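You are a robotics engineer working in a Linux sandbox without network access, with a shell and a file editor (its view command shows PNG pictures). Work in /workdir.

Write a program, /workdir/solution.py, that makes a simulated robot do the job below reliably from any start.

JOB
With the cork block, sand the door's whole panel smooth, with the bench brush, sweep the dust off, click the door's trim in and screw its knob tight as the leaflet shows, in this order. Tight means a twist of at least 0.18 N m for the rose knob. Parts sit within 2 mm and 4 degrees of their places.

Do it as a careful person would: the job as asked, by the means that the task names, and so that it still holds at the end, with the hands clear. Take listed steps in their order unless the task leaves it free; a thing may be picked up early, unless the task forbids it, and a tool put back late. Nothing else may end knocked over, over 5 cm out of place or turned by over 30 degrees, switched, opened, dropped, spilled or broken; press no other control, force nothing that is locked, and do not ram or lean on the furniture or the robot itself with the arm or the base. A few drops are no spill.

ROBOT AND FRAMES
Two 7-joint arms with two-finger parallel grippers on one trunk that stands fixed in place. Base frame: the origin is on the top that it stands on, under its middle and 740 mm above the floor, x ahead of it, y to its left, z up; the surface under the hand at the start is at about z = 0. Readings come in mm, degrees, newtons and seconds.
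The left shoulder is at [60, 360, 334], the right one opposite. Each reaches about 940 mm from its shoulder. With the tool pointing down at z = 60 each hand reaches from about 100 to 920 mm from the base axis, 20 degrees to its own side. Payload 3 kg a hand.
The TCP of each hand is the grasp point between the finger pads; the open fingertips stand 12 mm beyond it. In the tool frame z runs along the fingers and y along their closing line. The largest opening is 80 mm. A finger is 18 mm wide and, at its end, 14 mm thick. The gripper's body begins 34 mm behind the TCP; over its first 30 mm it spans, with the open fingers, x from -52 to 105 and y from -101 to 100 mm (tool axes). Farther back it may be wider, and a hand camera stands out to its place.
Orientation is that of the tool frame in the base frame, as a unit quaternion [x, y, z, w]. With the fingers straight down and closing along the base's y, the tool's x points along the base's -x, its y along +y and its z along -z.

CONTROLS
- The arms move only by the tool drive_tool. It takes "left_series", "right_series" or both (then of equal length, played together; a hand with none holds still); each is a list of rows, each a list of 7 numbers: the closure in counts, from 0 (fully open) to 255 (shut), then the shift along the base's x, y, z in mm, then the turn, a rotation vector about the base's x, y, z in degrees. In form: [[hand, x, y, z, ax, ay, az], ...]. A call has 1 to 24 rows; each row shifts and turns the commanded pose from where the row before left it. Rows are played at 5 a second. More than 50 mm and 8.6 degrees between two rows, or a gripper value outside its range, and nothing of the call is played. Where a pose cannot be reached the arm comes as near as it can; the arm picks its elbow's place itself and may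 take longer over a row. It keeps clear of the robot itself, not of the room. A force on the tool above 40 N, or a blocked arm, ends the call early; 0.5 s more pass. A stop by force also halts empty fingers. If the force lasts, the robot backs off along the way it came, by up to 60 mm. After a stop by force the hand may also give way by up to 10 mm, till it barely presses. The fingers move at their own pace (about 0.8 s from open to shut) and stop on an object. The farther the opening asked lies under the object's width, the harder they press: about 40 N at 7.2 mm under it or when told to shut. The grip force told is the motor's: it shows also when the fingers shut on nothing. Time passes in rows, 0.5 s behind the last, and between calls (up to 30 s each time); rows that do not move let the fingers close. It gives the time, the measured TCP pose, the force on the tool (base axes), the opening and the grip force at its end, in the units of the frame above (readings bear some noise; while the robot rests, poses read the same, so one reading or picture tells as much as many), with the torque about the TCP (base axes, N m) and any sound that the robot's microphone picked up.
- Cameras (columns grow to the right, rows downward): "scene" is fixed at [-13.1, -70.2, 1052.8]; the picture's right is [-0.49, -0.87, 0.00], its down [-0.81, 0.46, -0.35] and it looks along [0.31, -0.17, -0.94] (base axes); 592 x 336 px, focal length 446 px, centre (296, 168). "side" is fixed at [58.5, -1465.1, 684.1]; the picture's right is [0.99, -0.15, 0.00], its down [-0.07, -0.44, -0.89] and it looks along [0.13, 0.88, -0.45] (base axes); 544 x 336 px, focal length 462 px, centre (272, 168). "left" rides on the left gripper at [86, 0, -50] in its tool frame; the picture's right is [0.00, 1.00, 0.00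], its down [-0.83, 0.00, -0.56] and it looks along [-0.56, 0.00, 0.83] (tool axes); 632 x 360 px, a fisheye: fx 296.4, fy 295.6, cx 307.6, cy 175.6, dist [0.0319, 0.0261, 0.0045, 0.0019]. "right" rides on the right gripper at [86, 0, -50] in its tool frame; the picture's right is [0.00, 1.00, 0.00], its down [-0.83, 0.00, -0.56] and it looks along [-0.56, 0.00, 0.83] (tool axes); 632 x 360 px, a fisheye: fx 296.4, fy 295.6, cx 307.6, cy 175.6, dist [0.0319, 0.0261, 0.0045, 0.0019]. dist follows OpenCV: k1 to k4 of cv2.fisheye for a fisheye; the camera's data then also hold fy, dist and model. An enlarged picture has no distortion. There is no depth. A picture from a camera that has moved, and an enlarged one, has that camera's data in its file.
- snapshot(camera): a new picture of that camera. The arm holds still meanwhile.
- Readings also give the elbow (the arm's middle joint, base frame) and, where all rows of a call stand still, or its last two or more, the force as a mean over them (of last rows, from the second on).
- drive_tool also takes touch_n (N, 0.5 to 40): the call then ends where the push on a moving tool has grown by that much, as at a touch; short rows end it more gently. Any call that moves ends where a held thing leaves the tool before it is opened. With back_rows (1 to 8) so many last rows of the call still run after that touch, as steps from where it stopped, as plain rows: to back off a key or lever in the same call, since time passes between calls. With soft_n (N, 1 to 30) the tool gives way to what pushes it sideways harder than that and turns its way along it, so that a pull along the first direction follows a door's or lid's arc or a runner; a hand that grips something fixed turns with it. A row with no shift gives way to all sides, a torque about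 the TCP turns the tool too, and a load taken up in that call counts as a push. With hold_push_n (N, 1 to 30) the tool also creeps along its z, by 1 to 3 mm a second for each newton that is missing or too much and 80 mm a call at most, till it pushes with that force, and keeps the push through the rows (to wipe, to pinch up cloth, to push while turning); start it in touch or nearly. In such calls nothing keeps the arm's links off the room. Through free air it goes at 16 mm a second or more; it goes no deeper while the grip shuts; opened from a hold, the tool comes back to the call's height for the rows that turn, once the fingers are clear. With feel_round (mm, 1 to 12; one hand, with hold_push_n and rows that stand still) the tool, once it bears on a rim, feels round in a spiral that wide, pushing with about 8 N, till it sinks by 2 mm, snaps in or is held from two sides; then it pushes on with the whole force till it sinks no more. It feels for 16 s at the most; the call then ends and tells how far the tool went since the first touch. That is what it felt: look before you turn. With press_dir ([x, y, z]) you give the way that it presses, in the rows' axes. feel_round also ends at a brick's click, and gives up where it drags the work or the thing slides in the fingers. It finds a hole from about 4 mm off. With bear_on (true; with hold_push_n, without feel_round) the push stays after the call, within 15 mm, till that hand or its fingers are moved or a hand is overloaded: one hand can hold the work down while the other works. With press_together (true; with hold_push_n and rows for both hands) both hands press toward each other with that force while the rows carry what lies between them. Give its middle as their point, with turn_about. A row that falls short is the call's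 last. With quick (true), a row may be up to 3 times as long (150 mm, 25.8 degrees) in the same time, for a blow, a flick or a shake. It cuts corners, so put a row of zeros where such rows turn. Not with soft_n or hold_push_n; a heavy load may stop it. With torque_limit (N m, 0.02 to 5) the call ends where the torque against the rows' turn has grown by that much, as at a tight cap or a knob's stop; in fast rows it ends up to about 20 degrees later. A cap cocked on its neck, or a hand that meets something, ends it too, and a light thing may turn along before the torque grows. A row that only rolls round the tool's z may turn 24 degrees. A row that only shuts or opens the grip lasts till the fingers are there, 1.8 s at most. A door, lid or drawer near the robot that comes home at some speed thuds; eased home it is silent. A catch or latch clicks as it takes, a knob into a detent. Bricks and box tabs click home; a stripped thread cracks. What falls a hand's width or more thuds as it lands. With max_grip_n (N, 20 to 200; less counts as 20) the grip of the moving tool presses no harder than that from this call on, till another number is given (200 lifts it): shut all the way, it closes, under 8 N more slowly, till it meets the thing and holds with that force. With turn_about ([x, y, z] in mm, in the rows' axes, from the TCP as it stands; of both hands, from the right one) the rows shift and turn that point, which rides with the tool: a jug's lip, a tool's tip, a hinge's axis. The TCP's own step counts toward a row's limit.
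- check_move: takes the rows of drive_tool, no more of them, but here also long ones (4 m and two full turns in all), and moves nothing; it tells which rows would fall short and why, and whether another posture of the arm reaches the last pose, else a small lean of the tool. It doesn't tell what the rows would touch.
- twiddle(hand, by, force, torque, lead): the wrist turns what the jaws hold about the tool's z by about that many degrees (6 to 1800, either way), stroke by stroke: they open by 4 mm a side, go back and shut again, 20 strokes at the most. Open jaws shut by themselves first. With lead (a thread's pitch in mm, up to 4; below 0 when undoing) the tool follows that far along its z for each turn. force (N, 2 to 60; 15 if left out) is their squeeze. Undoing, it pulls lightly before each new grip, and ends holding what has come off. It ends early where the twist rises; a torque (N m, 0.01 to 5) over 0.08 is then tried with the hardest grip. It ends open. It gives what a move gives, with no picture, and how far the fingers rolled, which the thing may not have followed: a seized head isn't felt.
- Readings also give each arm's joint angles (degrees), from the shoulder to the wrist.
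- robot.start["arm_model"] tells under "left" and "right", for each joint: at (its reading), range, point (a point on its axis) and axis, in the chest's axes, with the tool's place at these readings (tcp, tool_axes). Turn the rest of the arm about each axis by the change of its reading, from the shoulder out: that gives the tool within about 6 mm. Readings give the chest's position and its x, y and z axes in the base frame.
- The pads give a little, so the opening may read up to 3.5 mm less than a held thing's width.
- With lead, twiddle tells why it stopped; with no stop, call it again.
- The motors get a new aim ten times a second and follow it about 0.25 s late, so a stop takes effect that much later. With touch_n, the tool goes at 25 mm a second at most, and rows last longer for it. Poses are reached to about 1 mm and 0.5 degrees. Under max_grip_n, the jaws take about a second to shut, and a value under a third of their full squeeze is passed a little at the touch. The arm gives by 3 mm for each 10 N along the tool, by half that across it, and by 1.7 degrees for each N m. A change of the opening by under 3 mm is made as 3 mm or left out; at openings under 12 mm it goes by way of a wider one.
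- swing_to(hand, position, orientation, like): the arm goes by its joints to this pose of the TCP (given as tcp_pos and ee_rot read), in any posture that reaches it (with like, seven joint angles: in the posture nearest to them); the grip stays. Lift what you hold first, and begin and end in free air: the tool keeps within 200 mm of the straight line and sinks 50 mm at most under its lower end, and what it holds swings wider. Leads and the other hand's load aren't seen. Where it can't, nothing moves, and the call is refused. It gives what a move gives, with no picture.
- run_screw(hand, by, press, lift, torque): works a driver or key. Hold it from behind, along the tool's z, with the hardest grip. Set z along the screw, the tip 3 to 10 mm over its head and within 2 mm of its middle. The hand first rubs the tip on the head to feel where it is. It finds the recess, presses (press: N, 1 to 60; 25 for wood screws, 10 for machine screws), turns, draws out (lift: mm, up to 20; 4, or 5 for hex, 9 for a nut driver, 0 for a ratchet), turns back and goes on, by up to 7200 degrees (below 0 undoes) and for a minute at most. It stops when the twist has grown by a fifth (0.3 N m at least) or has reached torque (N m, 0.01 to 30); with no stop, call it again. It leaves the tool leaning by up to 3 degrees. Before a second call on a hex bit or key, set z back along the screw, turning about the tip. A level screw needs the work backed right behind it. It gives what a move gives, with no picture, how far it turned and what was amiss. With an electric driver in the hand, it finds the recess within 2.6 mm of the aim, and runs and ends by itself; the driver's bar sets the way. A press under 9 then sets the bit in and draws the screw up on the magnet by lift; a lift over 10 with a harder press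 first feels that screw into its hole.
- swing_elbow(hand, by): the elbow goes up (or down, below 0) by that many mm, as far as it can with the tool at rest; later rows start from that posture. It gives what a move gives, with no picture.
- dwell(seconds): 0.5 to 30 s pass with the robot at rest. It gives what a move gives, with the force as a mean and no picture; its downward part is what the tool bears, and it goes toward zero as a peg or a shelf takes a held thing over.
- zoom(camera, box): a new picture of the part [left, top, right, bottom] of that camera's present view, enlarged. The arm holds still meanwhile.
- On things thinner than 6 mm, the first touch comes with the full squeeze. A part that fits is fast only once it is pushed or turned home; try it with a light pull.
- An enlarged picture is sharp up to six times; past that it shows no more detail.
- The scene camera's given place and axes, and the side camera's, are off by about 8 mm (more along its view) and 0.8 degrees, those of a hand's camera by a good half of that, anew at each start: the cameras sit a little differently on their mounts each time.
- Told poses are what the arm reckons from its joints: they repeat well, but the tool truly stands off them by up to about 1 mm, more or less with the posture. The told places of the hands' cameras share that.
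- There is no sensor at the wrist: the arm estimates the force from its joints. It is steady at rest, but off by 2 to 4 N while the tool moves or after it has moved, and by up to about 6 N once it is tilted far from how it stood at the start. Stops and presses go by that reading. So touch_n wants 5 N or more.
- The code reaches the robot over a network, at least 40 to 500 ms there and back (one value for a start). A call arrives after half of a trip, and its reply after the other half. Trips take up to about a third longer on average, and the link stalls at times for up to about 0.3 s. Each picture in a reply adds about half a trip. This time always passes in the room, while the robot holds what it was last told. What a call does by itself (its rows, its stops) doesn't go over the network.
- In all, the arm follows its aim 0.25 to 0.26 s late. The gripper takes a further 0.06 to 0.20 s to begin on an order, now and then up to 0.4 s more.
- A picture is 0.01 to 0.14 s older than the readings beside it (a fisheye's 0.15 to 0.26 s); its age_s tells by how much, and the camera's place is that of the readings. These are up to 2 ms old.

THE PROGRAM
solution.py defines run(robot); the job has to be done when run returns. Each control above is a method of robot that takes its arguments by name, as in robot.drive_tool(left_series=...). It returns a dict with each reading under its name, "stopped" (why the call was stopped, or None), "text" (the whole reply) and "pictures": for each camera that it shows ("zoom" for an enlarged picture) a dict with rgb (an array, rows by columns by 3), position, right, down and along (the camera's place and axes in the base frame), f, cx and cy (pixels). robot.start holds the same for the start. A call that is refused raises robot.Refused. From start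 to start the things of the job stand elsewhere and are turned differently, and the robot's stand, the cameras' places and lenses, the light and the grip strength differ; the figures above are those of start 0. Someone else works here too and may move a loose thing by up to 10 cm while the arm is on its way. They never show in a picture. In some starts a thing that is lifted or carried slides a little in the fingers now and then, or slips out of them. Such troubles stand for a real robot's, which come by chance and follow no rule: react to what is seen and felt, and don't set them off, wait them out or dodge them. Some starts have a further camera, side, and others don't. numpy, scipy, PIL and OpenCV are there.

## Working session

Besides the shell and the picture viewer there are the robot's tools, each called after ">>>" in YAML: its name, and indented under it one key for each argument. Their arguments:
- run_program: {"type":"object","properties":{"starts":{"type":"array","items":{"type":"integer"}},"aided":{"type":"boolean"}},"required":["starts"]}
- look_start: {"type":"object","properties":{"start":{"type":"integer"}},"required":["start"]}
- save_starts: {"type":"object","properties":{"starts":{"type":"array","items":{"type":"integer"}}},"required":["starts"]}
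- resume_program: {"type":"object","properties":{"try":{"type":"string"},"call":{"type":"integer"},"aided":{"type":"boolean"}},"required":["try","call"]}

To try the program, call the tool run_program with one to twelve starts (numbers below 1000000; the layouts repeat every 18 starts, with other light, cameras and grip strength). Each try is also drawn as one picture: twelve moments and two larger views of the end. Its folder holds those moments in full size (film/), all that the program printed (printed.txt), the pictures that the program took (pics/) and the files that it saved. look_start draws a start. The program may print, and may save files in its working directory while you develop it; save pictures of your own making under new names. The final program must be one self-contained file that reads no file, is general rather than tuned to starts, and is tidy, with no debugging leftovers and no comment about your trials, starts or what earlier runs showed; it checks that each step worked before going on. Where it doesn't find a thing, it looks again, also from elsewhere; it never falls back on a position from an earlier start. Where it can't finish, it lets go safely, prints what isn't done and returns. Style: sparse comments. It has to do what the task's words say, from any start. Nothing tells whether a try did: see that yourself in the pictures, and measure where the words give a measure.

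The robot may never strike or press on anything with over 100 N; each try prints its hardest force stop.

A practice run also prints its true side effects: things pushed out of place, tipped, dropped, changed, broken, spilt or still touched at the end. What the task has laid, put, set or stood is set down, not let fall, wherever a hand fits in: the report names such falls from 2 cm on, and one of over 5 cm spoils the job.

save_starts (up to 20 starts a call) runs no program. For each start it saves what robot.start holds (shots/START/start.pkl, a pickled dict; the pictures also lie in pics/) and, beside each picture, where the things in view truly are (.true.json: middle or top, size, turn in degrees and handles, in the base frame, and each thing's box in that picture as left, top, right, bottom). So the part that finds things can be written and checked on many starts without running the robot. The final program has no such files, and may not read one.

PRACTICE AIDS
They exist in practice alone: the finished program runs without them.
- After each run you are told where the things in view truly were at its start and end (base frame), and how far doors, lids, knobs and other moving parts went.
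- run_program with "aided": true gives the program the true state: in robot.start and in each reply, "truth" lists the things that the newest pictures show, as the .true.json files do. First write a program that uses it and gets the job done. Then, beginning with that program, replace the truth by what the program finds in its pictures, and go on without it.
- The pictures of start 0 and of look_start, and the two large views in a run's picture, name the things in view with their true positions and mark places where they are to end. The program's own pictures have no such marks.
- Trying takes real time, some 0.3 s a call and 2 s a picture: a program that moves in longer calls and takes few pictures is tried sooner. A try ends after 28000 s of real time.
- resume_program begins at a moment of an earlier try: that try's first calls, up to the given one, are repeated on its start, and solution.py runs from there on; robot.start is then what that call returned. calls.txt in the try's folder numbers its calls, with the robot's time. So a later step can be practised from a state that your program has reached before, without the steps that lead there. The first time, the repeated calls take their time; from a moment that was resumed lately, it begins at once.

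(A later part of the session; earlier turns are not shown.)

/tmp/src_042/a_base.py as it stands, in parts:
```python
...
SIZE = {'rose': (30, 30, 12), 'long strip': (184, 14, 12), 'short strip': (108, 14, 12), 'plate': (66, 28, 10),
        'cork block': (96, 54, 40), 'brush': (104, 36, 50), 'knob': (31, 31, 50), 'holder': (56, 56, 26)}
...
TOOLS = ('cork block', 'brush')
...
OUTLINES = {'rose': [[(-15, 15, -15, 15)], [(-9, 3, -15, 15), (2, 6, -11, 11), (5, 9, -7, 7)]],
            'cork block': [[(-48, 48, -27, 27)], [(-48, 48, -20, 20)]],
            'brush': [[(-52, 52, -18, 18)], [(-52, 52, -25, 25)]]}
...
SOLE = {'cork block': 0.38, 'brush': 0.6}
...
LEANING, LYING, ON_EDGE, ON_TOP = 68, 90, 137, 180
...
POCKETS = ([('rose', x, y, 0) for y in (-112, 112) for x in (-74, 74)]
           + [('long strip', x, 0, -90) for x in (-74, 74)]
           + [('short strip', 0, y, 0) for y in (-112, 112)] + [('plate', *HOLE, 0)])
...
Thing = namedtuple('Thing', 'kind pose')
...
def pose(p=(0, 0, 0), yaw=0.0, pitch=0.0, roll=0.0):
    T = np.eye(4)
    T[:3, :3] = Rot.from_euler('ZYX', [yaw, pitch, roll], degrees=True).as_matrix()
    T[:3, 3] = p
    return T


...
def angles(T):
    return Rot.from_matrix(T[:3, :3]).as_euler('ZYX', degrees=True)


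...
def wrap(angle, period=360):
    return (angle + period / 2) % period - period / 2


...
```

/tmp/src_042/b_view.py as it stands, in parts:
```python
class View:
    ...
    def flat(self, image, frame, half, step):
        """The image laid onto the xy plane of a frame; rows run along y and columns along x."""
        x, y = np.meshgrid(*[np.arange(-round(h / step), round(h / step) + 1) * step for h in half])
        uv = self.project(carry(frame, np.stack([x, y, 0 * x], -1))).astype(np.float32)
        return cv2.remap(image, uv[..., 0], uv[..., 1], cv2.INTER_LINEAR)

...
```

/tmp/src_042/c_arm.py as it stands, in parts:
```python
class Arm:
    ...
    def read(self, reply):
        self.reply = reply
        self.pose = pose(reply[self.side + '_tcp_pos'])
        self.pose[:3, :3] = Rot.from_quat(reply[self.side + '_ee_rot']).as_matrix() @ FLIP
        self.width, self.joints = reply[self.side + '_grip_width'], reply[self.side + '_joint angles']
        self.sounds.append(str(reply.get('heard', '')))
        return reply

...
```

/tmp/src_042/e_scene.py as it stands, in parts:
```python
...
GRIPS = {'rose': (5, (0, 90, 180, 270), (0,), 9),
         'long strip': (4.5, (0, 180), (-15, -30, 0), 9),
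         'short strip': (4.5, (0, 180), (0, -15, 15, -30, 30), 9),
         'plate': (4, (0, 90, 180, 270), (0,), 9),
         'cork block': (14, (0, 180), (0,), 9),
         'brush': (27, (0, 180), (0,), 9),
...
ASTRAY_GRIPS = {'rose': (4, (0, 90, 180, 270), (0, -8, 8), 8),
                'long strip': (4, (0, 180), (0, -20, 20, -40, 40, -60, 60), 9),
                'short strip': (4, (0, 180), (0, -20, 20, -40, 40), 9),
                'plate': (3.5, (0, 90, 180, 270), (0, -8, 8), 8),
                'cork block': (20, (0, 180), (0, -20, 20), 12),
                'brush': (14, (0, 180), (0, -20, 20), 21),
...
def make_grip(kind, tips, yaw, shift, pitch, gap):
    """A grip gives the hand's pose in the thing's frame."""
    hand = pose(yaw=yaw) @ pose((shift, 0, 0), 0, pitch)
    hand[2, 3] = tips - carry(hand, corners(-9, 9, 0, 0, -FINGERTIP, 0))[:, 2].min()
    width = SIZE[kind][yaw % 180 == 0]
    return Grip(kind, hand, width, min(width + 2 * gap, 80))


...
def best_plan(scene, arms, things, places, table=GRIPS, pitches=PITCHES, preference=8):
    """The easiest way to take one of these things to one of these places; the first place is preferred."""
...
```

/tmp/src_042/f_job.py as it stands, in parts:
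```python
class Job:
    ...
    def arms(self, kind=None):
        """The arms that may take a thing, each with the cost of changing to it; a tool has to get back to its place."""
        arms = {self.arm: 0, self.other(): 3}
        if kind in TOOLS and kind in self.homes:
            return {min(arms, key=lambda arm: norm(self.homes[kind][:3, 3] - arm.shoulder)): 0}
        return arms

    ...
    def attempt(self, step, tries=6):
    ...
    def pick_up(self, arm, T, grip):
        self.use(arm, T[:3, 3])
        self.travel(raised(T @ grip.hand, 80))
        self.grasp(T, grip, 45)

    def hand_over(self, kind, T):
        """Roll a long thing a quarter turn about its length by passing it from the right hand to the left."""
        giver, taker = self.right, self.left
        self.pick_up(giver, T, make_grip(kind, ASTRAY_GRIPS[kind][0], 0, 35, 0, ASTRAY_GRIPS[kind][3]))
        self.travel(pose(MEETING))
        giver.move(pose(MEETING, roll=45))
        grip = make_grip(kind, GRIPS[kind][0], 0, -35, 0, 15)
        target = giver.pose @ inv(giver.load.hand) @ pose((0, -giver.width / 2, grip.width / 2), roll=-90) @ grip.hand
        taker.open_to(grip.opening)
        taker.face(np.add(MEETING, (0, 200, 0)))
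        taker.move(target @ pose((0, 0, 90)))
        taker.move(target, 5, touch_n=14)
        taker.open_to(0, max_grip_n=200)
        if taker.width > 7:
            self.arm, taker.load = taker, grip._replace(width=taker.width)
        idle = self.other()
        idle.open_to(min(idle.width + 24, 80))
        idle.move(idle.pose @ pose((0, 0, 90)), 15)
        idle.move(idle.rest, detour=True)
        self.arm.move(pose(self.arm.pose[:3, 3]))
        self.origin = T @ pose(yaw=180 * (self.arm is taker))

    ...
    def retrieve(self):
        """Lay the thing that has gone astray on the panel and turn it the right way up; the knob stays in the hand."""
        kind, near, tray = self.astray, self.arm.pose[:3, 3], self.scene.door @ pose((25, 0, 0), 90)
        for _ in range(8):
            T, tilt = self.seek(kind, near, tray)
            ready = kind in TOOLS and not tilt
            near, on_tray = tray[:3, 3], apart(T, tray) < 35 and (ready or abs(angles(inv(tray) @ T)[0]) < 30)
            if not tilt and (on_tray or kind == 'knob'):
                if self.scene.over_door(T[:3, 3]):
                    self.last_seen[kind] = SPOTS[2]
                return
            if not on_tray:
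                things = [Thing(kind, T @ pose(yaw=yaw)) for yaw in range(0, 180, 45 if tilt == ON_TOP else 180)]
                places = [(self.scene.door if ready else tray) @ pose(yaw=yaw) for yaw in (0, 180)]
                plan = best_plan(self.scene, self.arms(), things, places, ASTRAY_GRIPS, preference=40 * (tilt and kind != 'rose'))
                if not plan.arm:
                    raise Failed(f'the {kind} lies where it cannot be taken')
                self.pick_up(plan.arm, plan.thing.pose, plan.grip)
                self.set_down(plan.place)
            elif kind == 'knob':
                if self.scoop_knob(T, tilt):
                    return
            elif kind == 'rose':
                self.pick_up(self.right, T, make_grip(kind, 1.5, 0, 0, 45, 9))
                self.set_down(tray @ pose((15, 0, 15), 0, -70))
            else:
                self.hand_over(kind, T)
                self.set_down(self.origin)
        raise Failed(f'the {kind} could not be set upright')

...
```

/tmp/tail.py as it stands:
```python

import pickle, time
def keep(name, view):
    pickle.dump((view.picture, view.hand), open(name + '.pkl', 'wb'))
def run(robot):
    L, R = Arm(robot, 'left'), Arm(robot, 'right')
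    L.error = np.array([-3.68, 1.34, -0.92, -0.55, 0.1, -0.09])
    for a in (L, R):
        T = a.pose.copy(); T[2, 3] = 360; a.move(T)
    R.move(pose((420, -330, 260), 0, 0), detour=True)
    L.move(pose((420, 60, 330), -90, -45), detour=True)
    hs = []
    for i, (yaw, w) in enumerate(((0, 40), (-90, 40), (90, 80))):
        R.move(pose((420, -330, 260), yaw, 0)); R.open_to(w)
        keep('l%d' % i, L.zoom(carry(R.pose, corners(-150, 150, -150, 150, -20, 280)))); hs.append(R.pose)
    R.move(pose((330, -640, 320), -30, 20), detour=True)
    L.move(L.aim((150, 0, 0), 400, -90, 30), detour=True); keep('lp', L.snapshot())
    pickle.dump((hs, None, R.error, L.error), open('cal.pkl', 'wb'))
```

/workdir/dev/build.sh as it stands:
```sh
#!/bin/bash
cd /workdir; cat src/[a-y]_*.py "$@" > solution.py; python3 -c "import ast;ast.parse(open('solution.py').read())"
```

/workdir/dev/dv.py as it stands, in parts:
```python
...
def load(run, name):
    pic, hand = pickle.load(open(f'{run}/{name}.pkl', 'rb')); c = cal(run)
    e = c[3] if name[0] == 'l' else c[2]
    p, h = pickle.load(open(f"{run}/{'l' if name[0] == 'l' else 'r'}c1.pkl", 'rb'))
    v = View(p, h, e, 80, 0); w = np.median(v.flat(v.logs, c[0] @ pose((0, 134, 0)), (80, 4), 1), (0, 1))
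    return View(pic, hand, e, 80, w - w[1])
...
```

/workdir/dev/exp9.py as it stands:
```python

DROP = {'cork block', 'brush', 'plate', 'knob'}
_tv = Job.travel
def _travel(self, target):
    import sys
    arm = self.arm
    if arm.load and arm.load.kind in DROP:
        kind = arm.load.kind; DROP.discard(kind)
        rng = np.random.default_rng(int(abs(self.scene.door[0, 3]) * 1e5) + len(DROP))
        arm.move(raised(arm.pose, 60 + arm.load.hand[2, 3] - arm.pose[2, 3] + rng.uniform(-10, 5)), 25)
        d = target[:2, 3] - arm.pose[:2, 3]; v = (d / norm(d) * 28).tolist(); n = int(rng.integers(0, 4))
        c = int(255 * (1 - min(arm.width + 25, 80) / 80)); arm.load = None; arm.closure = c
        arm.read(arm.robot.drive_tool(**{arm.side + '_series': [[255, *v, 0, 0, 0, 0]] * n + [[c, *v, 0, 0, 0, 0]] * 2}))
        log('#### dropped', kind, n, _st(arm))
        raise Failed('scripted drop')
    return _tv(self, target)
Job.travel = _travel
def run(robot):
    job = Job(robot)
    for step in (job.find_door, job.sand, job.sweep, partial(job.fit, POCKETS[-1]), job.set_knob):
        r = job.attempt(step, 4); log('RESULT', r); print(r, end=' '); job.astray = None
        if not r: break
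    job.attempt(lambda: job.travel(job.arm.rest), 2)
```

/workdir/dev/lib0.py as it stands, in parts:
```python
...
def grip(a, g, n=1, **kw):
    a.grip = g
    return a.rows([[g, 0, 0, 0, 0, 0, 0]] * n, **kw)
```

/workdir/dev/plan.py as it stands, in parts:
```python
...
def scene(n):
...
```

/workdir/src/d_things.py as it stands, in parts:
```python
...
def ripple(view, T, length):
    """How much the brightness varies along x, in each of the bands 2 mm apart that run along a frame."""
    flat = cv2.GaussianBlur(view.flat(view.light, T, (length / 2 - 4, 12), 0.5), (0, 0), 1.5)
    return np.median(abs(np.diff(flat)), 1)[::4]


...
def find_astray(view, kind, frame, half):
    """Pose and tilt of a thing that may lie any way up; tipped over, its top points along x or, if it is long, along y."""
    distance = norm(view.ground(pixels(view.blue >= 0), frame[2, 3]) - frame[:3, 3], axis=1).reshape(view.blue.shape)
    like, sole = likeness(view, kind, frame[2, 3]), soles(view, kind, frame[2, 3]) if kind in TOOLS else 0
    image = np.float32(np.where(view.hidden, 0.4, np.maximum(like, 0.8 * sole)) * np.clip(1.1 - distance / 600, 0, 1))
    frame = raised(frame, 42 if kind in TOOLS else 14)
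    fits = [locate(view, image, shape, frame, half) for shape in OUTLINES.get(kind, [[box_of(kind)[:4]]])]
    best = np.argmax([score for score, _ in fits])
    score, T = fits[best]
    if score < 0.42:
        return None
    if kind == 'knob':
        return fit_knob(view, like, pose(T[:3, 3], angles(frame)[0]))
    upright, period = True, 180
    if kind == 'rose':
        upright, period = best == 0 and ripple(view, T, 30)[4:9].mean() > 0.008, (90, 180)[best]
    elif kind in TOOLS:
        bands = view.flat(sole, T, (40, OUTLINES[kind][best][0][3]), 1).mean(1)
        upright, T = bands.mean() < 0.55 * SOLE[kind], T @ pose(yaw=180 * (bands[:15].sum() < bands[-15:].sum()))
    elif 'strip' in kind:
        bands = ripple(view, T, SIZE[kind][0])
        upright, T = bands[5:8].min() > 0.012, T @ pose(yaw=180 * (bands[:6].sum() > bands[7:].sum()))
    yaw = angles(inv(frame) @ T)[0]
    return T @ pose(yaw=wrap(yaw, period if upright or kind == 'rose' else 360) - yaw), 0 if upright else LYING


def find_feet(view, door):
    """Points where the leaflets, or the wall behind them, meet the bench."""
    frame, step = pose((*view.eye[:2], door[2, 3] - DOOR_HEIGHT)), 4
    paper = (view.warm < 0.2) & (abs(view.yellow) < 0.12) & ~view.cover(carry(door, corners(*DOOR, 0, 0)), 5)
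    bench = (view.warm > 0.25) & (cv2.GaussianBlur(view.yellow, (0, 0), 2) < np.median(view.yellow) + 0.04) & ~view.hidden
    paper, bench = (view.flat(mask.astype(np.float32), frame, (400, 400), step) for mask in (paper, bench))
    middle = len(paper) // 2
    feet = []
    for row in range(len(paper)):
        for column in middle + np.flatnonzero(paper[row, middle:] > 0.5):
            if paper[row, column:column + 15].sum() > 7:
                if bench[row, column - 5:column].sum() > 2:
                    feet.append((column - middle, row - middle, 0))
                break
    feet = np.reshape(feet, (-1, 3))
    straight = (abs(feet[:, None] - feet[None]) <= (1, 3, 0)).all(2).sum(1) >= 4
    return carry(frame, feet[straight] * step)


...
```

View /workdir/dev/m1.png

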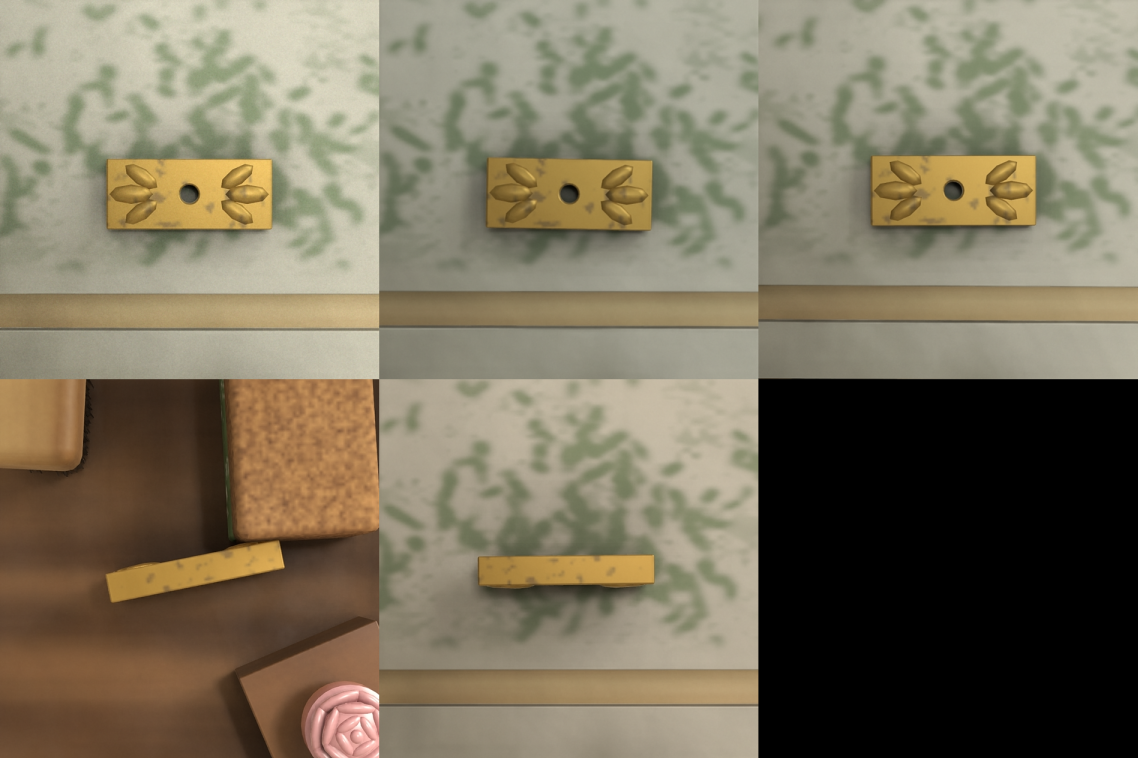

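```bash
cd /workdir && python3 - <<'E'
def sub(p,a,b):
    s=open(p).read(); assert s.count(a)==1,(p,a); open(p,'w').write(s.replace(a,b))
sub('src/a_base.py',"            'cork block': [[(-48","            'plate': [[(-33, 33, -14, 14)], [(-33, 33, -5.5, 5.5)]],\n            'cork block': [[(-48")
s=open('src/d_things.py').read()
a=s.index("    upright, period = True, 180"); b=s.index("def find_feet")
s=s[:a]+'''    if kind in TOOLS:
        bands = view.flat(sole, T, (40, OUTLINES[kind][best][0][3]), 1).mean(1)
        upright, backwards = bands.mean() < 0.55 * SOLE[kind], bands[:15].sum() < bands[-15:].sum()
    else:
        bands = ripple(view, T, SIZE[kind][0])
        upright = bands[5:8].min() > 0.012 if 'strip' in kind else best == 0 and bands[4:9].mean() > 0.008
        backwards = bands[:6].sum() > bands[7:].sum()
    period = (90, 180)[best] if kind == 'rose' else 180 if upright else 360
    yaw = angles(frame)[0] + wrap(angles(inv(frame) @ T)[0] + 180 * backwards, period)
    return pose(T[:3, 3], yaw), 0 if upright else LYING


'''+s[b:]
open('src/d_things.py','w').write(s)
p='src/f_job.py'
sub(p,'''        self.pick_up(giver, T, make_grip(kind, ASTRAY_GRIPS[kind][0], 0, 35, 0, ASTRAY_GRIPS[kind][3]))
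''','''        shift = min(35, SIZE[kind][0] / 2 - 9)
        self.pick_up(giver, T, make_grip(kind, ASTRAY_GRIPS[kind][0], 0, shift, 0, ASTRAY_GRIPS[kind][3]))
''')
sub(p,'''        grip = make_grip(kind, GRIPS[kind][0], 0, -35, 0, 15)
        target = giver.pose @ inv(giver.load.hand) @ pose((0, -giver.width / 2, grip.width / 2), roll=-90) @ grip.hand
''','''        grip, height = make_grip(kind, GRIPS[kind][0], 0, -shift, 0, 15), sum(SIZE[kind][1:]) - giver.width
        target = giver.pose @ inv(giver.load.hand) @ pose((0, -giver.width / 2, height / 2), roll=-90) @ grip.hand
''')
sub(p,'''                things = [Thing(kind, T @ pose(yaw=yaw)) for yaw in range(0, 180, 45 if tilt == ON_TOP else 180)]
                places = [(self.scene.door if ready else tray) @ pose(yaw=yaw) for yaw in (0, 180)]
                plan = best_plan(self.scene, self.arms(), things, places, ASTRAY_GRIPS, preference=40 * (tilt and kind != 'rose'))
''','''                places = [(self.scene.door if ready else tray) @ pose(yaw=yaw) for yaw in (0, 180)]
                plans = [best_plan(self.scene, self.arms(), [Thing(kind, T @ pose(yaw=skew))], places, ASTRAY_GRIPS,
                                   preference=40 * (tilt and kind != 'rose'))
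                         for skew in ((0, 22, -22, 45, -45) if kind == 'knob' else (0,))]
                plan = min(plans, key=lambda plan: plan.cost // 15)
''')
E
python3 /tmp/k6.py 2>&1 | cut -c1-200 | head -60
```

```text
start0/013 cork  far [ 302. -489.] 10 t0 | start0/014 cork  near [ 310. -493.] 9 t0 | TRUTH [302.0, -487.0, 49.0], 10.0, 13
start0/015 cork  far [ 336. -284.] -0 t0 | start0/016 cork  near [ 335. -283.] -0 t0 | TRUTH [336.0, -284.0, 50.0], -1.0, 0
start0/022 brush far [ 213. -708.] 150 t90 | start0/023 brush far None | start0/024 brush far None | start0/025 brush far None | TRUTH [345.0, -653.0, 6.0], -82.0, 0
TRUTH [360.0, -285.0, 36.0], 2.0, 0
start0/051 knob far [ 291. -398.] -84 t137 | start0/052 knob near [ 291. -399.] -80 t90 | TRUTH [289.0, -385.0, 43.0], -172.0, 91
start0/053 knob far [ 358. -283.] 96 t68 | start0/054 knob near [ 358. -282.] 96 t90 | TRUTH [359.0, -297.0, 46.0], 5.0, 90
TRUTH [359.0, -303.0, 42.0], 26.0, 67

start1/013 cork  far [ 337. -557.] -178 t90 | start1/014 cork  far [ 343. -563.] 3 t0 | start1/015 cork  near [ 338. -563.] -179 t90 | TRUTH [338.0, -559.0, 27.0], 2.0, 92
start1/016 cork  far [ 341. -564.] 2 t0 | start1/017 cork  near [ 338. -564.] -179 t90 | TRUTH [338.0, -559.0, 27.0], 2.0, 92
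start1/018 cork  far [ 330. -287.] -0 t0 | start1/028 brush far [ 316. -562.] 175 t0 | start1/029 brush near [ 317. -560.] 176 t0 | TRUTH [317.0, -560.0, 25.0], -4.0, 0
start1/030 brush far [ 366. -296.] 88 t0 | start1/031 brush near [ 366. -294.] 89 t0 | TRUTH [363.0, -284.0, 108.0], 90.0, 3
start1/034 brush far [ 366. -291.] 88 t0 | start1/035 brush near [ 361. -298.] 89 t0 | TRUTH [363.0, -284.0, 108.0], 90.0, 3
TRUTH [454.0, -588.0, 32.0], -92.0, 0
TRUTH [454.0, -588.0, 32.0], -91.0, 0
TRUTH [454.0, -588.0, 32.0], -91.0, 0

start11/013 cork  far [ 263. -551.] 178 t0 | start11/014 cork  far [ 275. -559.] 177 t0 | start11/015 cork  far [451. 231.] -90 t90 | start11/016 cork  far [ 457. -327.] 90 t0 | start11/033 brush far 
start11/035 brush far [ 306. -615.] 170 t0 | start11/036 brush near [ 307. -613.] 171 t0 | TRUTH [306.0, -613.0, 25.0], -9.0, 0
start11/037 brush far [ 361. -287.] 89 t0 | start11/038 brush near [ 361. -285.] 90 t0 | TRUTH [360.0, -286.0, 55.0], 89.0, 0
TRUTH [306.0, -252.0, 55.0], 99.0, 0
TRUTH [333.0, -286.0, 55.0], -180.0, 0
TRUTH [477.0, -579.0, 6.0], -75.0, 0
TRUTH [360.0, -284.0, 36.0], 0.0, 0
start11/059 knob far [ 319. -557.] 140 t68 | start11/060 knob near [ 320. -555.] 136 t68 | TRUTH [328.0, -563.0, 12.0], 59.0, 68
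start11/061 knob far [ 359. -292.] -132 t68 | start11/062 knob near [ 359. -291.] -132 t68 | TRUTH [367.0, -281.0, 42.0], 150.0, 68
TRUTH [355.0, -282.0, 42.0], -122.0, 68
TRUTH [367.0, -280.0, 42.0], 150.0, 68
TRUTH [361.0, -297.0, 42.0], 12.0, 68

start13/013 cork  far [ 254. -553.] 176 t0 | start13/014 cork  near [ 255. -553.] 174 t0 | TRUTH [254.0, -551.0, 20.0], -5.0, 0
start13/015 cork  far [ 336. -284.] -0 t0 | start13/016 cork  near [ 335. -283.] -0 t0 | TRUTH [335.0, -284.0, 50.0], 0.0, 0
start13/022 brush far [ 402. -557.] -167 t90 | start13/023 brush far [ 406. -567.] -168 t90 | start13/024 brush far None | start13/025 brush far None | TRUTH [449.0, -610.0, 6.0], -90.0, 0
TRUTH [360.0, -283.0, 36.0], 0.0, 0
start13/051 knob far [ 470. -470.] 90 t180 | start13/052 knob near [ 471. -469.] 90 t180 | TRUTH [471.0, -469.0, 25.0], -124.0, 180
start13/055 knob far [ 471. -470.] 90 t180 | start13/056 knob near [ 471. -469.] 90 t180 | TRUTH [471.0, -469.0, 25.0], -124.0, 180
TRUTH [471.0, -469.0, 25.0], -124.0, 180

start5/013 cork  far [ 210. -533.] 165 t0 | start5/014 cork  near [ 209. -533.] 162 t0 | TRUTH [211.0, -528.0, 30.0], -15.0, 30
start5/015 cork  far [ 338. -281.] -0 t0 | start5/016 cork  near [ 337. -281.] -0 t0 | TRUTH [337.0, -282.0, 50.0], 0.0, 0
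start5/022 brush far [ 202. -653.] -177 t90 | start5/023 brush far None | start5/024 brush far None | start5/025 brush far None | TRUTH [359.0, -607.0, 6.0], -80.0, 0
TRUTH [359.0, -284.0, 36.0], 0.0, 0
start5/051 knob far [ 351. -563.] 12 t137 | start5/052 knob near [ 351. -563.] 12 t137 | TRUTH [341.0, -566.0, 22.0], 19.0, 137
start5/053 knob far [ 353. -284.] 76 t137 | start5/054 knob near [ 354. -284.] 72 t137 | TRUTH [351.0, -294.0, 52.0], 122.0, 137
TRUTH [352.0, -284.0, 52.0], 29.0, 137
TRUTH [356.0, -294.0, 52.0], 119.0, 137
TRUTH [352.0, -284.0, 52.0], 23.0, 137
TRUTH [366.0, -291.0, 52.0], -164.0, 137
TRUTH [365.0, -282.0, 52.0], -74.0, 137
TRUTH [356.0, -294.0, 52.0], 106.0, 137
TRUTH [354.0, -282.0, 52.0], 11.0, 137
TRUTH [365.0, -283.0, 52.0], -79.0, 137
TRUTH [362.0, -278.0, 52.0], -88.0, 137
TRUTH [366.0, -292.0, 52.0], -176.0, 136
TRUTH [363.0, -281.0, 52.0], -85.0, 136
TRUTH [358.0, -277.0, 52.0], -100.0, 137
TRUTH [359.0, -295.0, 52.0], 109.0, 137
TRUTH [352.0, -289.0, 52.0], 23.0, 137
TRUTH [373.0, -283.0, 52.0], -163.0, 137
TRUTH [355.0, -302.0, 52.0], -13.0, 136
```

```bash
cd /workdir && python3 - <<'E'
s=open('dev/exp9.py').read()
s=s.replace("DROP = {'cork block', 'brush', 'plate', 'knob'}","DROP = {'cork block', 'brush', 'plate', 'knob', 'rose', 'long strip', 'short strip'}")
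s=s.replace("(job.find_door, job.sand, job.sweep, partial(job.fit, POCKETS[-1]), job.set_knob)","(job.find_door, job.sand, job.sweep, *[partial(job.fit, POCKETS[k]) for k in (0, 4, 6, 8)], job.set_knob)")
s=s.replace("if not r: break","if not r and not isinstance(step, partial): break")
s=s.replace("job.attempt(step, 4)","job.attempt(step, 5)")
open('dev/exp10.py','w').write(s)
E
dev/build.sh dev/tail.py dev/drop.py dev/exp10.py
```

```text
(no output)
```

>>> run_program:
  starts: [1,5,6,11,2,4,8,9]
  aided: true

```text
start 1: the program ran to its end; ended at 445 s after 245 calls; force stops 0; side effects: none; picture: runs/043_start1/film.png
truly, at the start (base frame, mm): cork block middle [337.0, -560.0, 20.0], turned 4.0 degrees; rough door paint middle [335.0, -284.0, 31.0], turned -90.0 degrees; bench brush middle [310.0, -656.0, 25.0], turned -3.0 degrees; door dust middle [335.0, -284.0, 31.0], turned -90.0 degrees; leaf backplate middle [487.0, -629.0, 6.0], turned -90.0 degrees; corner rose middle [293.0, 111.0, 10.0], turned -114.0 degrees; corner rose middle [346.0, 38.0, 10.0], turned -109.0 degrees; corner rose middle [523.0, 116.0, 10.0], turned -129.0 degrees; corner rose middle [409.0, 86.0, 10.0], turned -64.0 degrees; long beading strip middle [352.0, -74.0, 8.0], turned -5.0 degrees; long beading strip middle [414.0, -20.0, 8.0], turned -2.0 degrees; short beading strip middle [209.0, 19.0, 8.0], turned -81.0 degrees; short beading strip middle [175.0, 81.0, 8.0], turned -63.0 degrees; rose knob middle [464.0, -559.0, 33.0], turned -66.0 degrees; door leaflet middle [581.0, -269.0, 133.0], turned -90.0 degrees; knob holder middle [464.0, -559.0, 13.0], turned -66.0 degrees
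truly, at the end (base frame, mm): cork block middle [337.0, -563.0, 20.0], turned 4.0 degrees; rough door paint middle [335.0, -284.0, 31.0], turned -90.0 degrees; bench brush middle [309.0, -524.0, 42.0], turned 3.0 degrees; door dust middle [335.0, -284.0, 31.0], turned -90.0 degrees; leaf backplate middle [487.0, -629.0, 6.0], turned -90.0 degrees; corner rose middle [293.0, 111.0, 10.0], turned -114.0 degrees; corner rose middle [346.0, 38.0, 10.0], turned -109.0 degrees; corner rose middle [523.0, 116.0, 10.0], turned -129.0 degrees; corner rose middle [409.0, 86.0, 10.0], turned -64.0 degrees; long beading strip middle [352.0, -74.0, 8.0], turned -5.0 degrees; long beading strip middle [414.0, -20.0, 8.0], turned -2.0 degrees; short beading strip middle [209.0, 19.0, 8.0], turned -81.0 degrees; short beading strip middle [175.0, 81.0, 8.0], turned -63.0 degrees; rose knob middle [464.0, -559.0, 33.0], turned -66.0 degrees; wooden core middle [265.0, 580.0, 50.0], turned 0.0 degrees; knob holder middle [464.0, -559.0, 13.0], turned -66.0 degrees
True Trouble: scripted drop
True Trouble: scripted drop
Trouble: the brush was not found again
Trouble: no brush was seen that can be taken
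Trouble: no brush was seen that can be taken
Trouble: no brush was seen that can be taken
False

start 5: the program ran to its end; ended at 395 s after 221 calls; force stops 0; side effects: none; picture: runs/043_start5/film.png
truly, at the start (base frame, mm): cork block middle [189.0, -558.0, 20.0], turned -6.0 degrees; rough door paint middle [335.0, -284.0, 31.0], turned -90.0 degrees; bench brush middle [192.0, -659.0, 25.0], turned -9.0 degrees; door dust middle [335.0, -284.0, 31.0], turned -90.0 degrees; leaf backplate middle [360.0, -608.0, 6.0], turned -80.0 degrees; corner rose middle [374.0, 106.0, 10.0], turned -70.0 degrees; corner rose middle [379.0, 51.0, 10.0], turned -84.0 degrees; corner rose middle [581.0, 73.0, 10.0], turned -65.0 degrees; corner rose middle [434.0, 41.0, 10.0], turned -115.0 degrees; long beading strip middle [297.0, -55.0, 8.0], turned 1.0 degrees; long beading strip middle [282.0, -14.0, 8.0], turned 2.0 degrees; short beading strip middle [166.0, 28.0, 8.0], turned -95.0 degrees; short beading strip middle [243.0, 92.0, 8.0], turned -98.0 degrees; rose knob middle [460.0, -581.0, 33.0], turned -88.0 degrees; door leaflet middle [580.0, -227.0, 133.0], turned -92.0 degrees; thumb nut middle [365.0, 165.0, 7.0], turned 0.0 degrees
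truly, at the end (base frame, mm): cork block middle [190.0, -559.0, 20.0], turned -5.0 degrees; rough door paint middle [335.0, -284.0, 31.0], turned -90.0 degrees; bench brush middle [215.0, -615.0, 18.0], turned 0.0 degrees; door dust middle [335.0, -284.0, 31.0], turned -90.0 degrees; leaf backplate middle [360.0, -608.0, 6.0], turned -80.0 degrees; corner rose middle [374.0, 106.0, 10.0], turned -70.0 degrees; corner rose middle [379.0, 51.0, 10.0], turned -84.0 degrees; corner rose middle [581.0, 73.0, 10.0], turned -65.0 degrees; corner rose middle [434.0, 41.0, 10.0], turned -115.0 degrees; long beading strip middle [297.0, -55.0, 8.0], turned 1.0 degrees; long beading strip middle [282.0, -14.0, 8.0], turned 2.0 degrees; short beading strip middle [166.0, 28.0, 8.0], turned -95.0 degrees; short beading strip middle [243.0, 92.0, 8.0], turned -98.0 degrees; rose knob middle [460.0, -581.0, 33.0], turned -88.0 degrees; foam roller middle [385.0, 570.0, 50.0], turned 0.0 degrees; ribbed sleeve middle [395.0, 670.0, 48.0], turned 0.0 degrees
True Trouble: scripted drop
True Trouble: scripted drop
Trouble: the fingers did not close on the brush
Trouble: the fingers did not close on the brush
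Trouble: the fingers did not close on the brush
Trouble: the fingers did not close on the brush
False

start 6: the program ran to its end; ended at 1633 s after 861 calls; force stops 0; side effects: door knob broken; picture: runs/043_start6/film.png
truly, at the start (base frame, mm): cork block middle [280.0, -562.0, 20.0], turned 10.0 degrees; rough door paint middle [335.0, -284.0, 31.0], turned -90.0 degrees; bench brush middle [295.0, -648.0, 25.0], turned -12.0 degrees; door dust middle [335.0, -284.0, 31.0], turned -90.0 degrees; leaf backplate middle [426.0, -660.0, 6.0], turned -106.0 degrees; corner rose middle [307.0, 33.0, 10.0], turned -95.0 degrees; corner rose middle [378.0, 69.0, 10.0], turned -128.0 degrees; corner rose middle [521.0, 125.0, 10.0], turned -56.0 degrees; corner rose middle [503.0, 43.0, 10.0], turned -95.0 degrees; long beading strip middle [335.0, -81.0, 8.0], turned 1.0 degrees; long beading strip middle [364.0, -32.0, 8.0], turned 4.0 degrees; short beading strip middle [184.0, 53.0, 8.0], turned -103.0 degrees; short beading strip middle [188.0, 99.0, 8.0], turned -92.0 degrees; rose knob middle [510.0, -580.0, 33.0], turned -70.0 degrees; door leaflet middle [597.0, -238.0, 133.0], turned -91.0 degrees; knob holder middle [510.0, -580.0, 13.0], turned -70.0 degrees
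truly, at the end (base frame, mm): cork block middle [277.0, -565.0, 20.0], turned -172.0 degrees; rough door paint middle [335.0, -284.0, 31.0], turned -90.0 degrees; bench brush middle [295.0, -649.0, 25.0], turned -12.0 degrees; door dust middle [335.0, -284.0, 31.0], turned -90.0 degrees; leaf backplate middle [335.0, -447.0, 31.0], turned -90.0 degrees; corner rose middle [261.0, -396.0, 35.0], turned -90.0 degrees; corner rose middle [378.0, 69.0, 10.0], turned -128.0 degrees; corner rose middle [521.0, 125.0, 10.0], turned -56.0 degrees; corner rose middle [503.0, 43.0, 10.0], turned -95.0 degrees; long beading strip middle [335.0, -78.0, 8.0], turned 1.0 degrees; long beading strip middle [340.0, -99.0, 7.0], turned 1.0 degrees; short beading strip middle [335.0, -396.0, 33.0], turned -90.0 degrees; short beading strip middle [188.0, 99.0, 8.0], turned -92.0 degrees; rose knob middle [-1205.0, 5096.0, -60739.0], turned 158.0 degrees; knob holder middle [510.0, -580.0, 13.0], turned -70.0 degrees; roller frame middle [325.0, 400.0, 74.0], turned -90.0 degrees
True Trouble: scripted drop
Trouble: the fingers did not close on the cork block
True Trouble: scripted drop
True Trouble: scripted drop
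Trouble: the rose slipped out of the fingers
True Trouble: scripted drop
Trouble: the fingers did not close on the long strip
Trouble: the fingers did not close on the long strip
Trouble: the fingers did not close on the long strip
Trouble: the fingers did not close on the long strip
False Trouble: scripted drop
True Trouble: scripted drop
True Trouble: scripted drop
Trouble: the knob was not found again
Trouble: no knob was seen that can be taken
Trouble: no knob was seen that can be taken
Trouble: no knob was seen that can be taken
False

start 11: the program ran to its end; ended at 2028 s after 926 calls; force stops 0; side effects: none; picture: runs/043_start11/film.png
truly, at the start (base frame, mm): cork block middle [231.0, -572.0, 20.0], turned -6.0 degrees; rough door paint middle [335.0, -284.0, 31.0], turned -90.0 degrees; bench brush middle [300.0, -681.0, 25.0], turned -9.0 degrees; door dust middle [335.0, -284.0, 31.0], turned -90.0 degrees; leaf backplate middle [504.0, -604.0, 6.0], turned -75.0 degrees; corner rose middle [257.0, 48.0, 10.0], turned -71.0 degrees; corner rose middle [366.0, 44.0, 10.0], turned -86.0 degrees; corner rose middle [533.0, 105.0, 10.0], turned -113.0 degrees; corner rose middle [533.0, -11.0, 10.0], turned -58.0 degrees; long beading strip middle [367.0, -64.0, 8.0], turned -6.0 degrees; long beading strip middle [341.0, -13.0, 8.0], turned -5.0 degrees; short beading strip middle [175.0, -56.0, 8.0], turned -70.0 degrees; short beading strip middle [161.0, 106.0, 8.0], turned -98.0 degrees; rose knob middle [401.0, -581.0, 33.0], turned -82.0 degrees; knob holder middle [401.0, -581.0, 13.0], turned -82.0 degrees; door leaflet middle [583.0, -328.0, 133.0], turned -88.0 degrees
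truly, at the end (base frame, mm): cork block middle [229.0, -574.0, 20.0], turned 174.0 degrees; rough door paint middle [335.0, -284.0, 31.0], turned -90.0 degrees; bench brush middle [300.0, -682.0, 25.0], turned -9.0 degrees; door dust middle [335.0, -284.0, 31.0], turned -90.0 degrees; leaf backplate middle [447.0, -526.0, 6.0], turned 90.0 degrees; corner rose middle [257.0, 48.0, 10.0], turned -71.0 degrees; corner rose middle [261.0, -396.0, 35.0], turned -90.0 degrees; corner rose middle [533.0, 105.0, 10.0], turned -113.0 degrees; corner rose middle [533.0, -11.0, 10.0], turned -58.0 degrees; long beading strip middle [261.0, -284.0, 33.0], turned -90.0 degrees; long beading strip middle [341.0, -13.0, 8.0], turned -5.0 degrees; short beading strip middle [335.0, -396.0, 33.0], turned -90.0 degrees; short beading strip middle [161.0, 106.0, 8.0], turned -98.0 degrees; rose knob middle [345.0, -387.0, 49.0], turned -11.0 degrees; foam roller middle [385.0, 570.0, 50.0], turned 0.0 degrees; rose sleeve middle [285.0, 670.0, 48.0], turned 0.0 degrees
True Trouble: scripted drop
True Trouble: scripted drop
True Trouble: scripted drop
Trouble: the fingers did not close on the rose
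Trouble: the rose sits askew in the fingers
Trouble: the rose slipped out of the fingers
True Trouble: scripted drop
Trouble: the long strip slipped out of the fingers
True Trouble: scripted drop
Trouble: the short strip slipped out of the fingers
True Trouble: scripted drop
Trouble: the fingers did not close on the plate
Trouble: the fingers did not close on the plate
Trouble: the fingers did not close on the plate
Trouble: the fingers did not close on the plate
False Trouble: scripted drop
True

start 2: the program ran to its end; ended at 2561 s after 1358 calls; force stops 0; side effects: door knob broken; picture: runs/043_start2/film.png
truly, at the start (base frame, mm): cork block middle [289.0, -582.0, 20.0], turned 18.0 degrees; rough door paint middle [335.0, -284.0, 31.0], turned -90.0 degrees; bench brush middle [304.0, -669.0, 25.0], turned -5.0 degrees; door dust middle [335.0, -284.0, 31.0], turned -90.0 degrees; leaf backplate middle [421.0, -576.0, 6.0], turned -103.0 degrees; corner rose middle [293.0, 89.0, 10.0], turned -112.0 degrees; corner rose middle [378.0, 44.0, 10.0], turned -105.0 degrees; corner rose middle [521.0, 82.0, 10.0], turned -129.0 degrees; corner rose middle [441.0, 45.0, 10.0], turned -61.0 degrees; long beading strip middle [319.0, -77.0, 8.0], turned -4.0 degrees; long beading strip middle [395.0, -7.0, 8.0], turned -2.0 degrees; short beading strip middle [162.0, 25.0, 8.0], turned -102.0 degrees; short beading strip middle [202.0, -37.0, 8.0], turned -95.0 degrees; rose knob middle [505.0, -575.0, 33.0], turned -87.0 degrees; knob holder middle [505.0, -575.0, 13.0], turned -87.0 degrees; door leaflet middle [592.0, -255.0, 133.0], turned -93.0 degrees
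truly, at the end (base frame, mm): cork block middle [219.0, -569.0, 20.0], turned -161.0 degrees; rough door paint middle [335.0, -284.0, 31.0], turned -90.0 degrees; bench brush middle [305.0, -669.0, 25.0], turned -6.0 degrees; door dust middle [335.0, -284.0, 31.0], turned -90.0 degrees; leaf backplate middle [359.0, -284.0, 44.0], turned 24.0 degrees; corner rose middle [293.0, 89.0, 10.0], turned -112.0 degrees; corner rose middle [378.0, 44.0, 10.0], turned -105.0 degrees; corner rose middle [521.0, 82.0, 10.0], turned -129.0 degrees; corner rose middle [261.0, -396.0, 35.0], turned -90.0 degrees; long beading strip middle [261.0, -284.0, 33.0], turned -90.0 degrees; long beading strip middle [395.0, -9.0, 8.0], turned -3.0 degrees; short beading strip middle [162.0, 25.0, 8.0], turned -102.0 degrees; short beading strip middle [335.0, -396.0, 33.0], turned -90.0 degrees; rose knob middle [-1202.0, 5093.0, -60740.0], turned -4.0 degrees; foam roller middle [385.0, 570.0, 50.0], turned 0.0 degrees; rose sleeve middle [285.0, 670.0, 48.0], turned 0.0 degrees
True Trouble: the fingers did not close on the cork block
Trouble: scripted drop
Trouble: the panel is still rough
True Trouble: the brush slipped out of the fingers
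Trouble: scripted drop
True Trouble: scripted drop
Trouble: the rose slipped out of the fingers
True Trouble: scripted drop
True Trouble: scripted drop
True Trouble: scripted drop
Trouble: the plate could not be set upright
Trouble: the plate slipped out of the fingers
Trouble: the plate could not be set upright
Trouble: the plate slipped out of the fingers
False Trouble: scripted drop
Trouble: the knob was not found again
Trouble: no knob was seen that can be taken
Trouble: no knob was seen that can be taken
Trouble: no knob was seen that can be taken
False

start 4: the program ran to its end; ended at 1801 s after 980 calls; force stops 1, the hardest at 40 N; side effects: none; picture: runs/043_start4/film.png
truly, at the start (base frame, mm): cork block middle [178.0, -587.0, 20.0], turned 28.0 degrees; rough door paint middle [335.0, -284.0, 31.0], turned -90.0 degrees; bench brush middle [225.0, -677.0, 25.0], turned -6.0 degrees; door dust middle [335.0, -284.0, 31.0], turned -90.0 degrees; leaf backplate middle [534.0, -641.0, 6.0], turned -66.0 degrees; corner rose middle [369.0, 99.0, 10.0], turned -81.0 degrees; corner rose middle [503.0, 38.0, 10.0], turned -58.0 degrees; corner rose middle [489.0, 100.0, 10.0], turned -61.0 degrees; corner rose middle [427.0, -45.0, 10.0], turned -67.0 degrees; long beading strip middle [264.0, -78.0, 8.0], turned -3.0 degrees; long beading strip middle [292.0, -15.0, 8.0], turned 8.0 degrees; short beading strip middle [264.0, 36.0, 8.0], turned -88.0 degrees; short beading strip middle [239.0, 98.0, 8.0], turned -66.0 degrees; rose knob middle [569.0, -544.0, 33.0], turned -129.0 degrees; door leaflet middle [602.0, -209.0, 133.0], turned -90.0 degrees; knob holder middle [569.0, -544.0, 13.0], turned -129.0 degrees
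truly, at the end (base frame, mm): cork block middle [176.0, -592.0, 20.0], turned 30.0 degrees; rough door paint middle [335.0, -284.0, 31.0], turned -90.0 degrees; bench brush middle [311.0, -701.0, 25.0], turned -6.0 degrees; door dust middle [335.0, -284.0, 31.0], turned -90.0 degrees; leaf backplate middle [335.0, -447.0, 31.0], turned -90.0 degrees; corner rose middle [369.0, 99.0, 10.0], turned -81.0 degrees; corner rose middle [503.0, 38.0, 10.0], turned -58.0 degrees; corner rose middle [489.0, 100.0, 10.0], turned -61.0 degrees; corner rose middle [261.0, -396.0, 35.0], turned -90.0 degrees; long beading strip middle [263.0, -78.0, 8.0], turned -3.0 degrees; long beading strip middle [261.0, -284.0, 33.0], turned -90.0 degrees; short beading strip middle [335.0, -396.0, 33.0], turned -90.0 degrees; short beading strip middle [239.0, 98.0, 8.0], turned -66.0 degrees; rose knob middle [335.0, -447.0, 49.0], turned 122.0 degrees; foam roller middle [385.0, 570.0, 50.0], turned 0.0 degrees; rose sleeve middle [285.0, 670.0, 48.0], turned 0.0 degrees
True Trouble: scripted drop
  return _methods._mean(a, axis=axis, dtype=dtype,
  ret = ret.dtype.type(ret / rcount)
True Trouble: the fingers did not close on the brush
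Trouble: scripted drop
True Trouble: scripted drop
Trouble: the rose sits askew in the fingers
Trouble: the rose sits askew in the fingers
Trouble: the rose sits askew in the fingers
True Trouble: scripted drop
True Trouble: scripted drop
Trouble: the fingers did not close on the short strip
Trouble: the short strip could not be set upright
True Trouble: scripted drop
True Trouble: scripted drop
True

start 8: the program ran to its end; ended at 1067 s after 600 calls; force stops 6, the hardest at 40 N; side effects: none; picture: runs/043_start8/film.png
truly, at the start (base frame, mm): cork block middle [399.0, -558.0, 20.0], turned -2.0 degrees; rough door paint middle [335.0, -284.0, 31.0], turned -90.0 degrees; bench brush middle [298.0, -690.0, 25.0], turned 1.0 degrees; door dust middle [335.0, -284.0, 31.0], turned -90.0 degrees; leaf backplate middle [375.0, -636.0, 6.0], turned -91.0 degrees; corner rose middle [329.0, 65.0, 10.0], turned -93.0 degrees; corner rose middle [380.0, 41.0, 10.0], turned -107.0 degrees; corner rose middle [490.0, 133.0, 10.0], turned -132.0 degrees; corner rose middle [526.0, 34.0, 10.0], turned -61.0 degrees; long beading strip middle [317.0, -71.0, 8.0], turned 8.0 degrees; long beading strip middle [363.0, -6.0, 8.0], turned -3.0 degrees; short beading strip middle [179.0, 16.0, 8.0], turned -112.0 degrees; short beading strip middle [242.0, 94.0, 8.0], turned -89.0 degrees; rose knob middle [529.0, -581.0, 33.0], turned -117.0 degrees; door leaflet middle [570.0, -275.0, 133.0], turned -91.0 degrees; knob holder middle [529.0, -581.0, 13.0], turned -117.0 degrees
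truly, at the end (base frame, mm): cork block middle [400.0, -558.0, 20.0], turned -1.0 degrees; rough door paint middle [335.0, -284.0, 31.0], turned -90.0 degrees; bench brush middle [298.0, -690.0, 25.0], turned 0.0 degrees; door dust middle [335.0, -284.0, 31.0], turned -90.0 degrees; leaf backplate middle [335.0, -447.0, 31.0], turned -90.0 degrees; corner rose middle [329.0, 65.0, 10.0], turned -93.0 degrees; corner rose middle [380.0, 41.0, 10.0], turned -107.0 degrees; corner rose middle [490.0, 133.0, 10.0], turned -132.0 degrees; corner rose middle [261.0, -396.0, 35.0], turned -90.0 degrees; long beading strip middle [317.0, -69.0, 8.0], turned 8.0 degrees; long beading strip middle [351.0, -103.0, 7.0], turned 0.0 degrees; short beading strip middle [335.0, -396.0, 33.0], turned -90.0 degrees; short beading strip middle [242.0, 94.0, 8.0], turned -89.0 degrees; rose knob middle [529.0, -589.0, 33.0], turned -112.0 degrees; foam roller middle [385.0, 570.0, 50.0], turned 0.0 degrees; rose sleeve middle [285.0, 670.0, 48.0], turned 0.0 degrees
True Trouble: scripted drop
True Trouble: scripted drop
True Trouble: scripted drop
True Trouble: scripted drop
Trouble: the fingers did not close on the long strip
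Trouble: the fingers did not close on the long strip
Trouble: the fingers did not close on the long strip
Trouble: the fingers did not close on the long strip
False Trouble: scripted drop
True Trouble: scripted drop
True Trouble: stopped in row 19 (right hand): the force on the tool passed its limit at 40 N (the readings are from after the stop); the commanded pose is now the measured one
Trouble: stopped in row 19 (right hand): the force on the tool passed its limit at 40 N (the readings are from after the stop); the commanded pose is now the measured one
Trouble: stopped in row 19 (right hand): the force on the tool passed its limit at 40 N (the readings are from after the stop); the commanded pose is now the measured one
Trouble: stopped in row 19 (right hand): the force on the tool passed its limit at 40 N (the readings are from after the stop); the commanded pose is now the measured one
Trouble: stopped in row 19 (right hand): the force on the tool passed its limit at 40 N (the readings are from after the stop); the commanded pose is now the measured one
False

start 9: the program ran to its end; ended at 406 s after 228 calls; force stops 0; side effects: none; picture: runs/043_start9/film.png
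truly, at the start (base frame, mm): cork block middle [309.0, -590.0, 20.0], turned 17.0 degrees; rough door paint middle [335.0, -284.0, 31.0], turned -90.0 degrees; bench brush middle [161.0, -609.0, 25.0], turned 29.0 degrees; door dust middle [335.0, -284.0, 31.0], turned -90.0 degrees; leaf backplate middle [561.0, -619.0, 6.0], turned -88.0 degrees; corner rose middle [404.0, 117.0, 10.0], turned -91.0 degrees; corner rose middle [353.0, 88.0, 10.0], turned -122.0 degrees; corner rose middle [532.0, 65.0, 10.0], turned -101.0 degrees; corner rose middle [519.0, 11.0, 10.0], turned -68.0 degrees; long beading strip middle [365.0, -73.0, 8.0], turned -5.0 degrees; long beading strip middle [346.0, -13.0, 8.0], turned 4.0 degrees; short beading strip middle [259.0, 36.0, 8.0], turned -92.0 degrees; short beading strip middle [244.0, 90.0, 8.0], turned -76.0 degrees; rose knob middle [496.0, -539.0, 33.0], turned -76.0 degrees; door leaflet middle [590.0, -245.0, 133.0], turned -96.0 degrees; knob holder middle [496.0, -539.0, 13.0], turned -76.0 degrees
truly, at the end (base frame, mm): cork block middle [309.0, -591.0, 20.0], turned 18.0 degrees; rough door paint middle [335.0, -284.0, 31.0], turned -90.0 degrees; bench brush middle [163.0, -610.0, 25.0], turned -150.0 degrees; door dust middle [335.0, -284.0, 31.0], turned -90.0 degrees; leaf backplate middle [561.0, -619.0, 6.0], turned -88.0 degrees; corner rose middle [404.0, 117.0, 10.0], turned -91.0 degrees; corner rose middle [353.0, 88.0, 10.0], turned -122.0 degrees; corner rose middle [532.0, 65.0, 10.0], turned -101.0 degrees; corner rose middle [519.0, 11.0, 10.0], turned -68.0 degrees; long beading strip middle [365.0, -73.0, 8.0], turned -5.0 degrees; long beading strip middle [346.0, -13.0, 8.0],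 turned 4.0 degrees; short beading strip middle [259.0, 36.0, 8.0], turned -92.0 degrees; short beading strip middle [244.0, 90.0, 8.0], turned -76.0 degrees; rose knob middle [496.0, -539.0, 33.0], turned -76.0 degrees; foam roller middle [385.0, 570.0, 50.0], turned 0.0 degrees; ribbed sleeve middle [395.0, 670.0, 48.0], turned 0.0 degrees
True Trouble: scripted drop
True Trouble: scripted drop
  return _methods._mean(a, axis=axis, dtype=dtype,
  ret = ret.dtype.type(ret / rcount)
Trouble: the panel is still dusty
Trouble: the brush is no longer where it was seen
Trouble: the brush is no longer where it was seen
Trouble: the brush is no longer where it was seen
False
```

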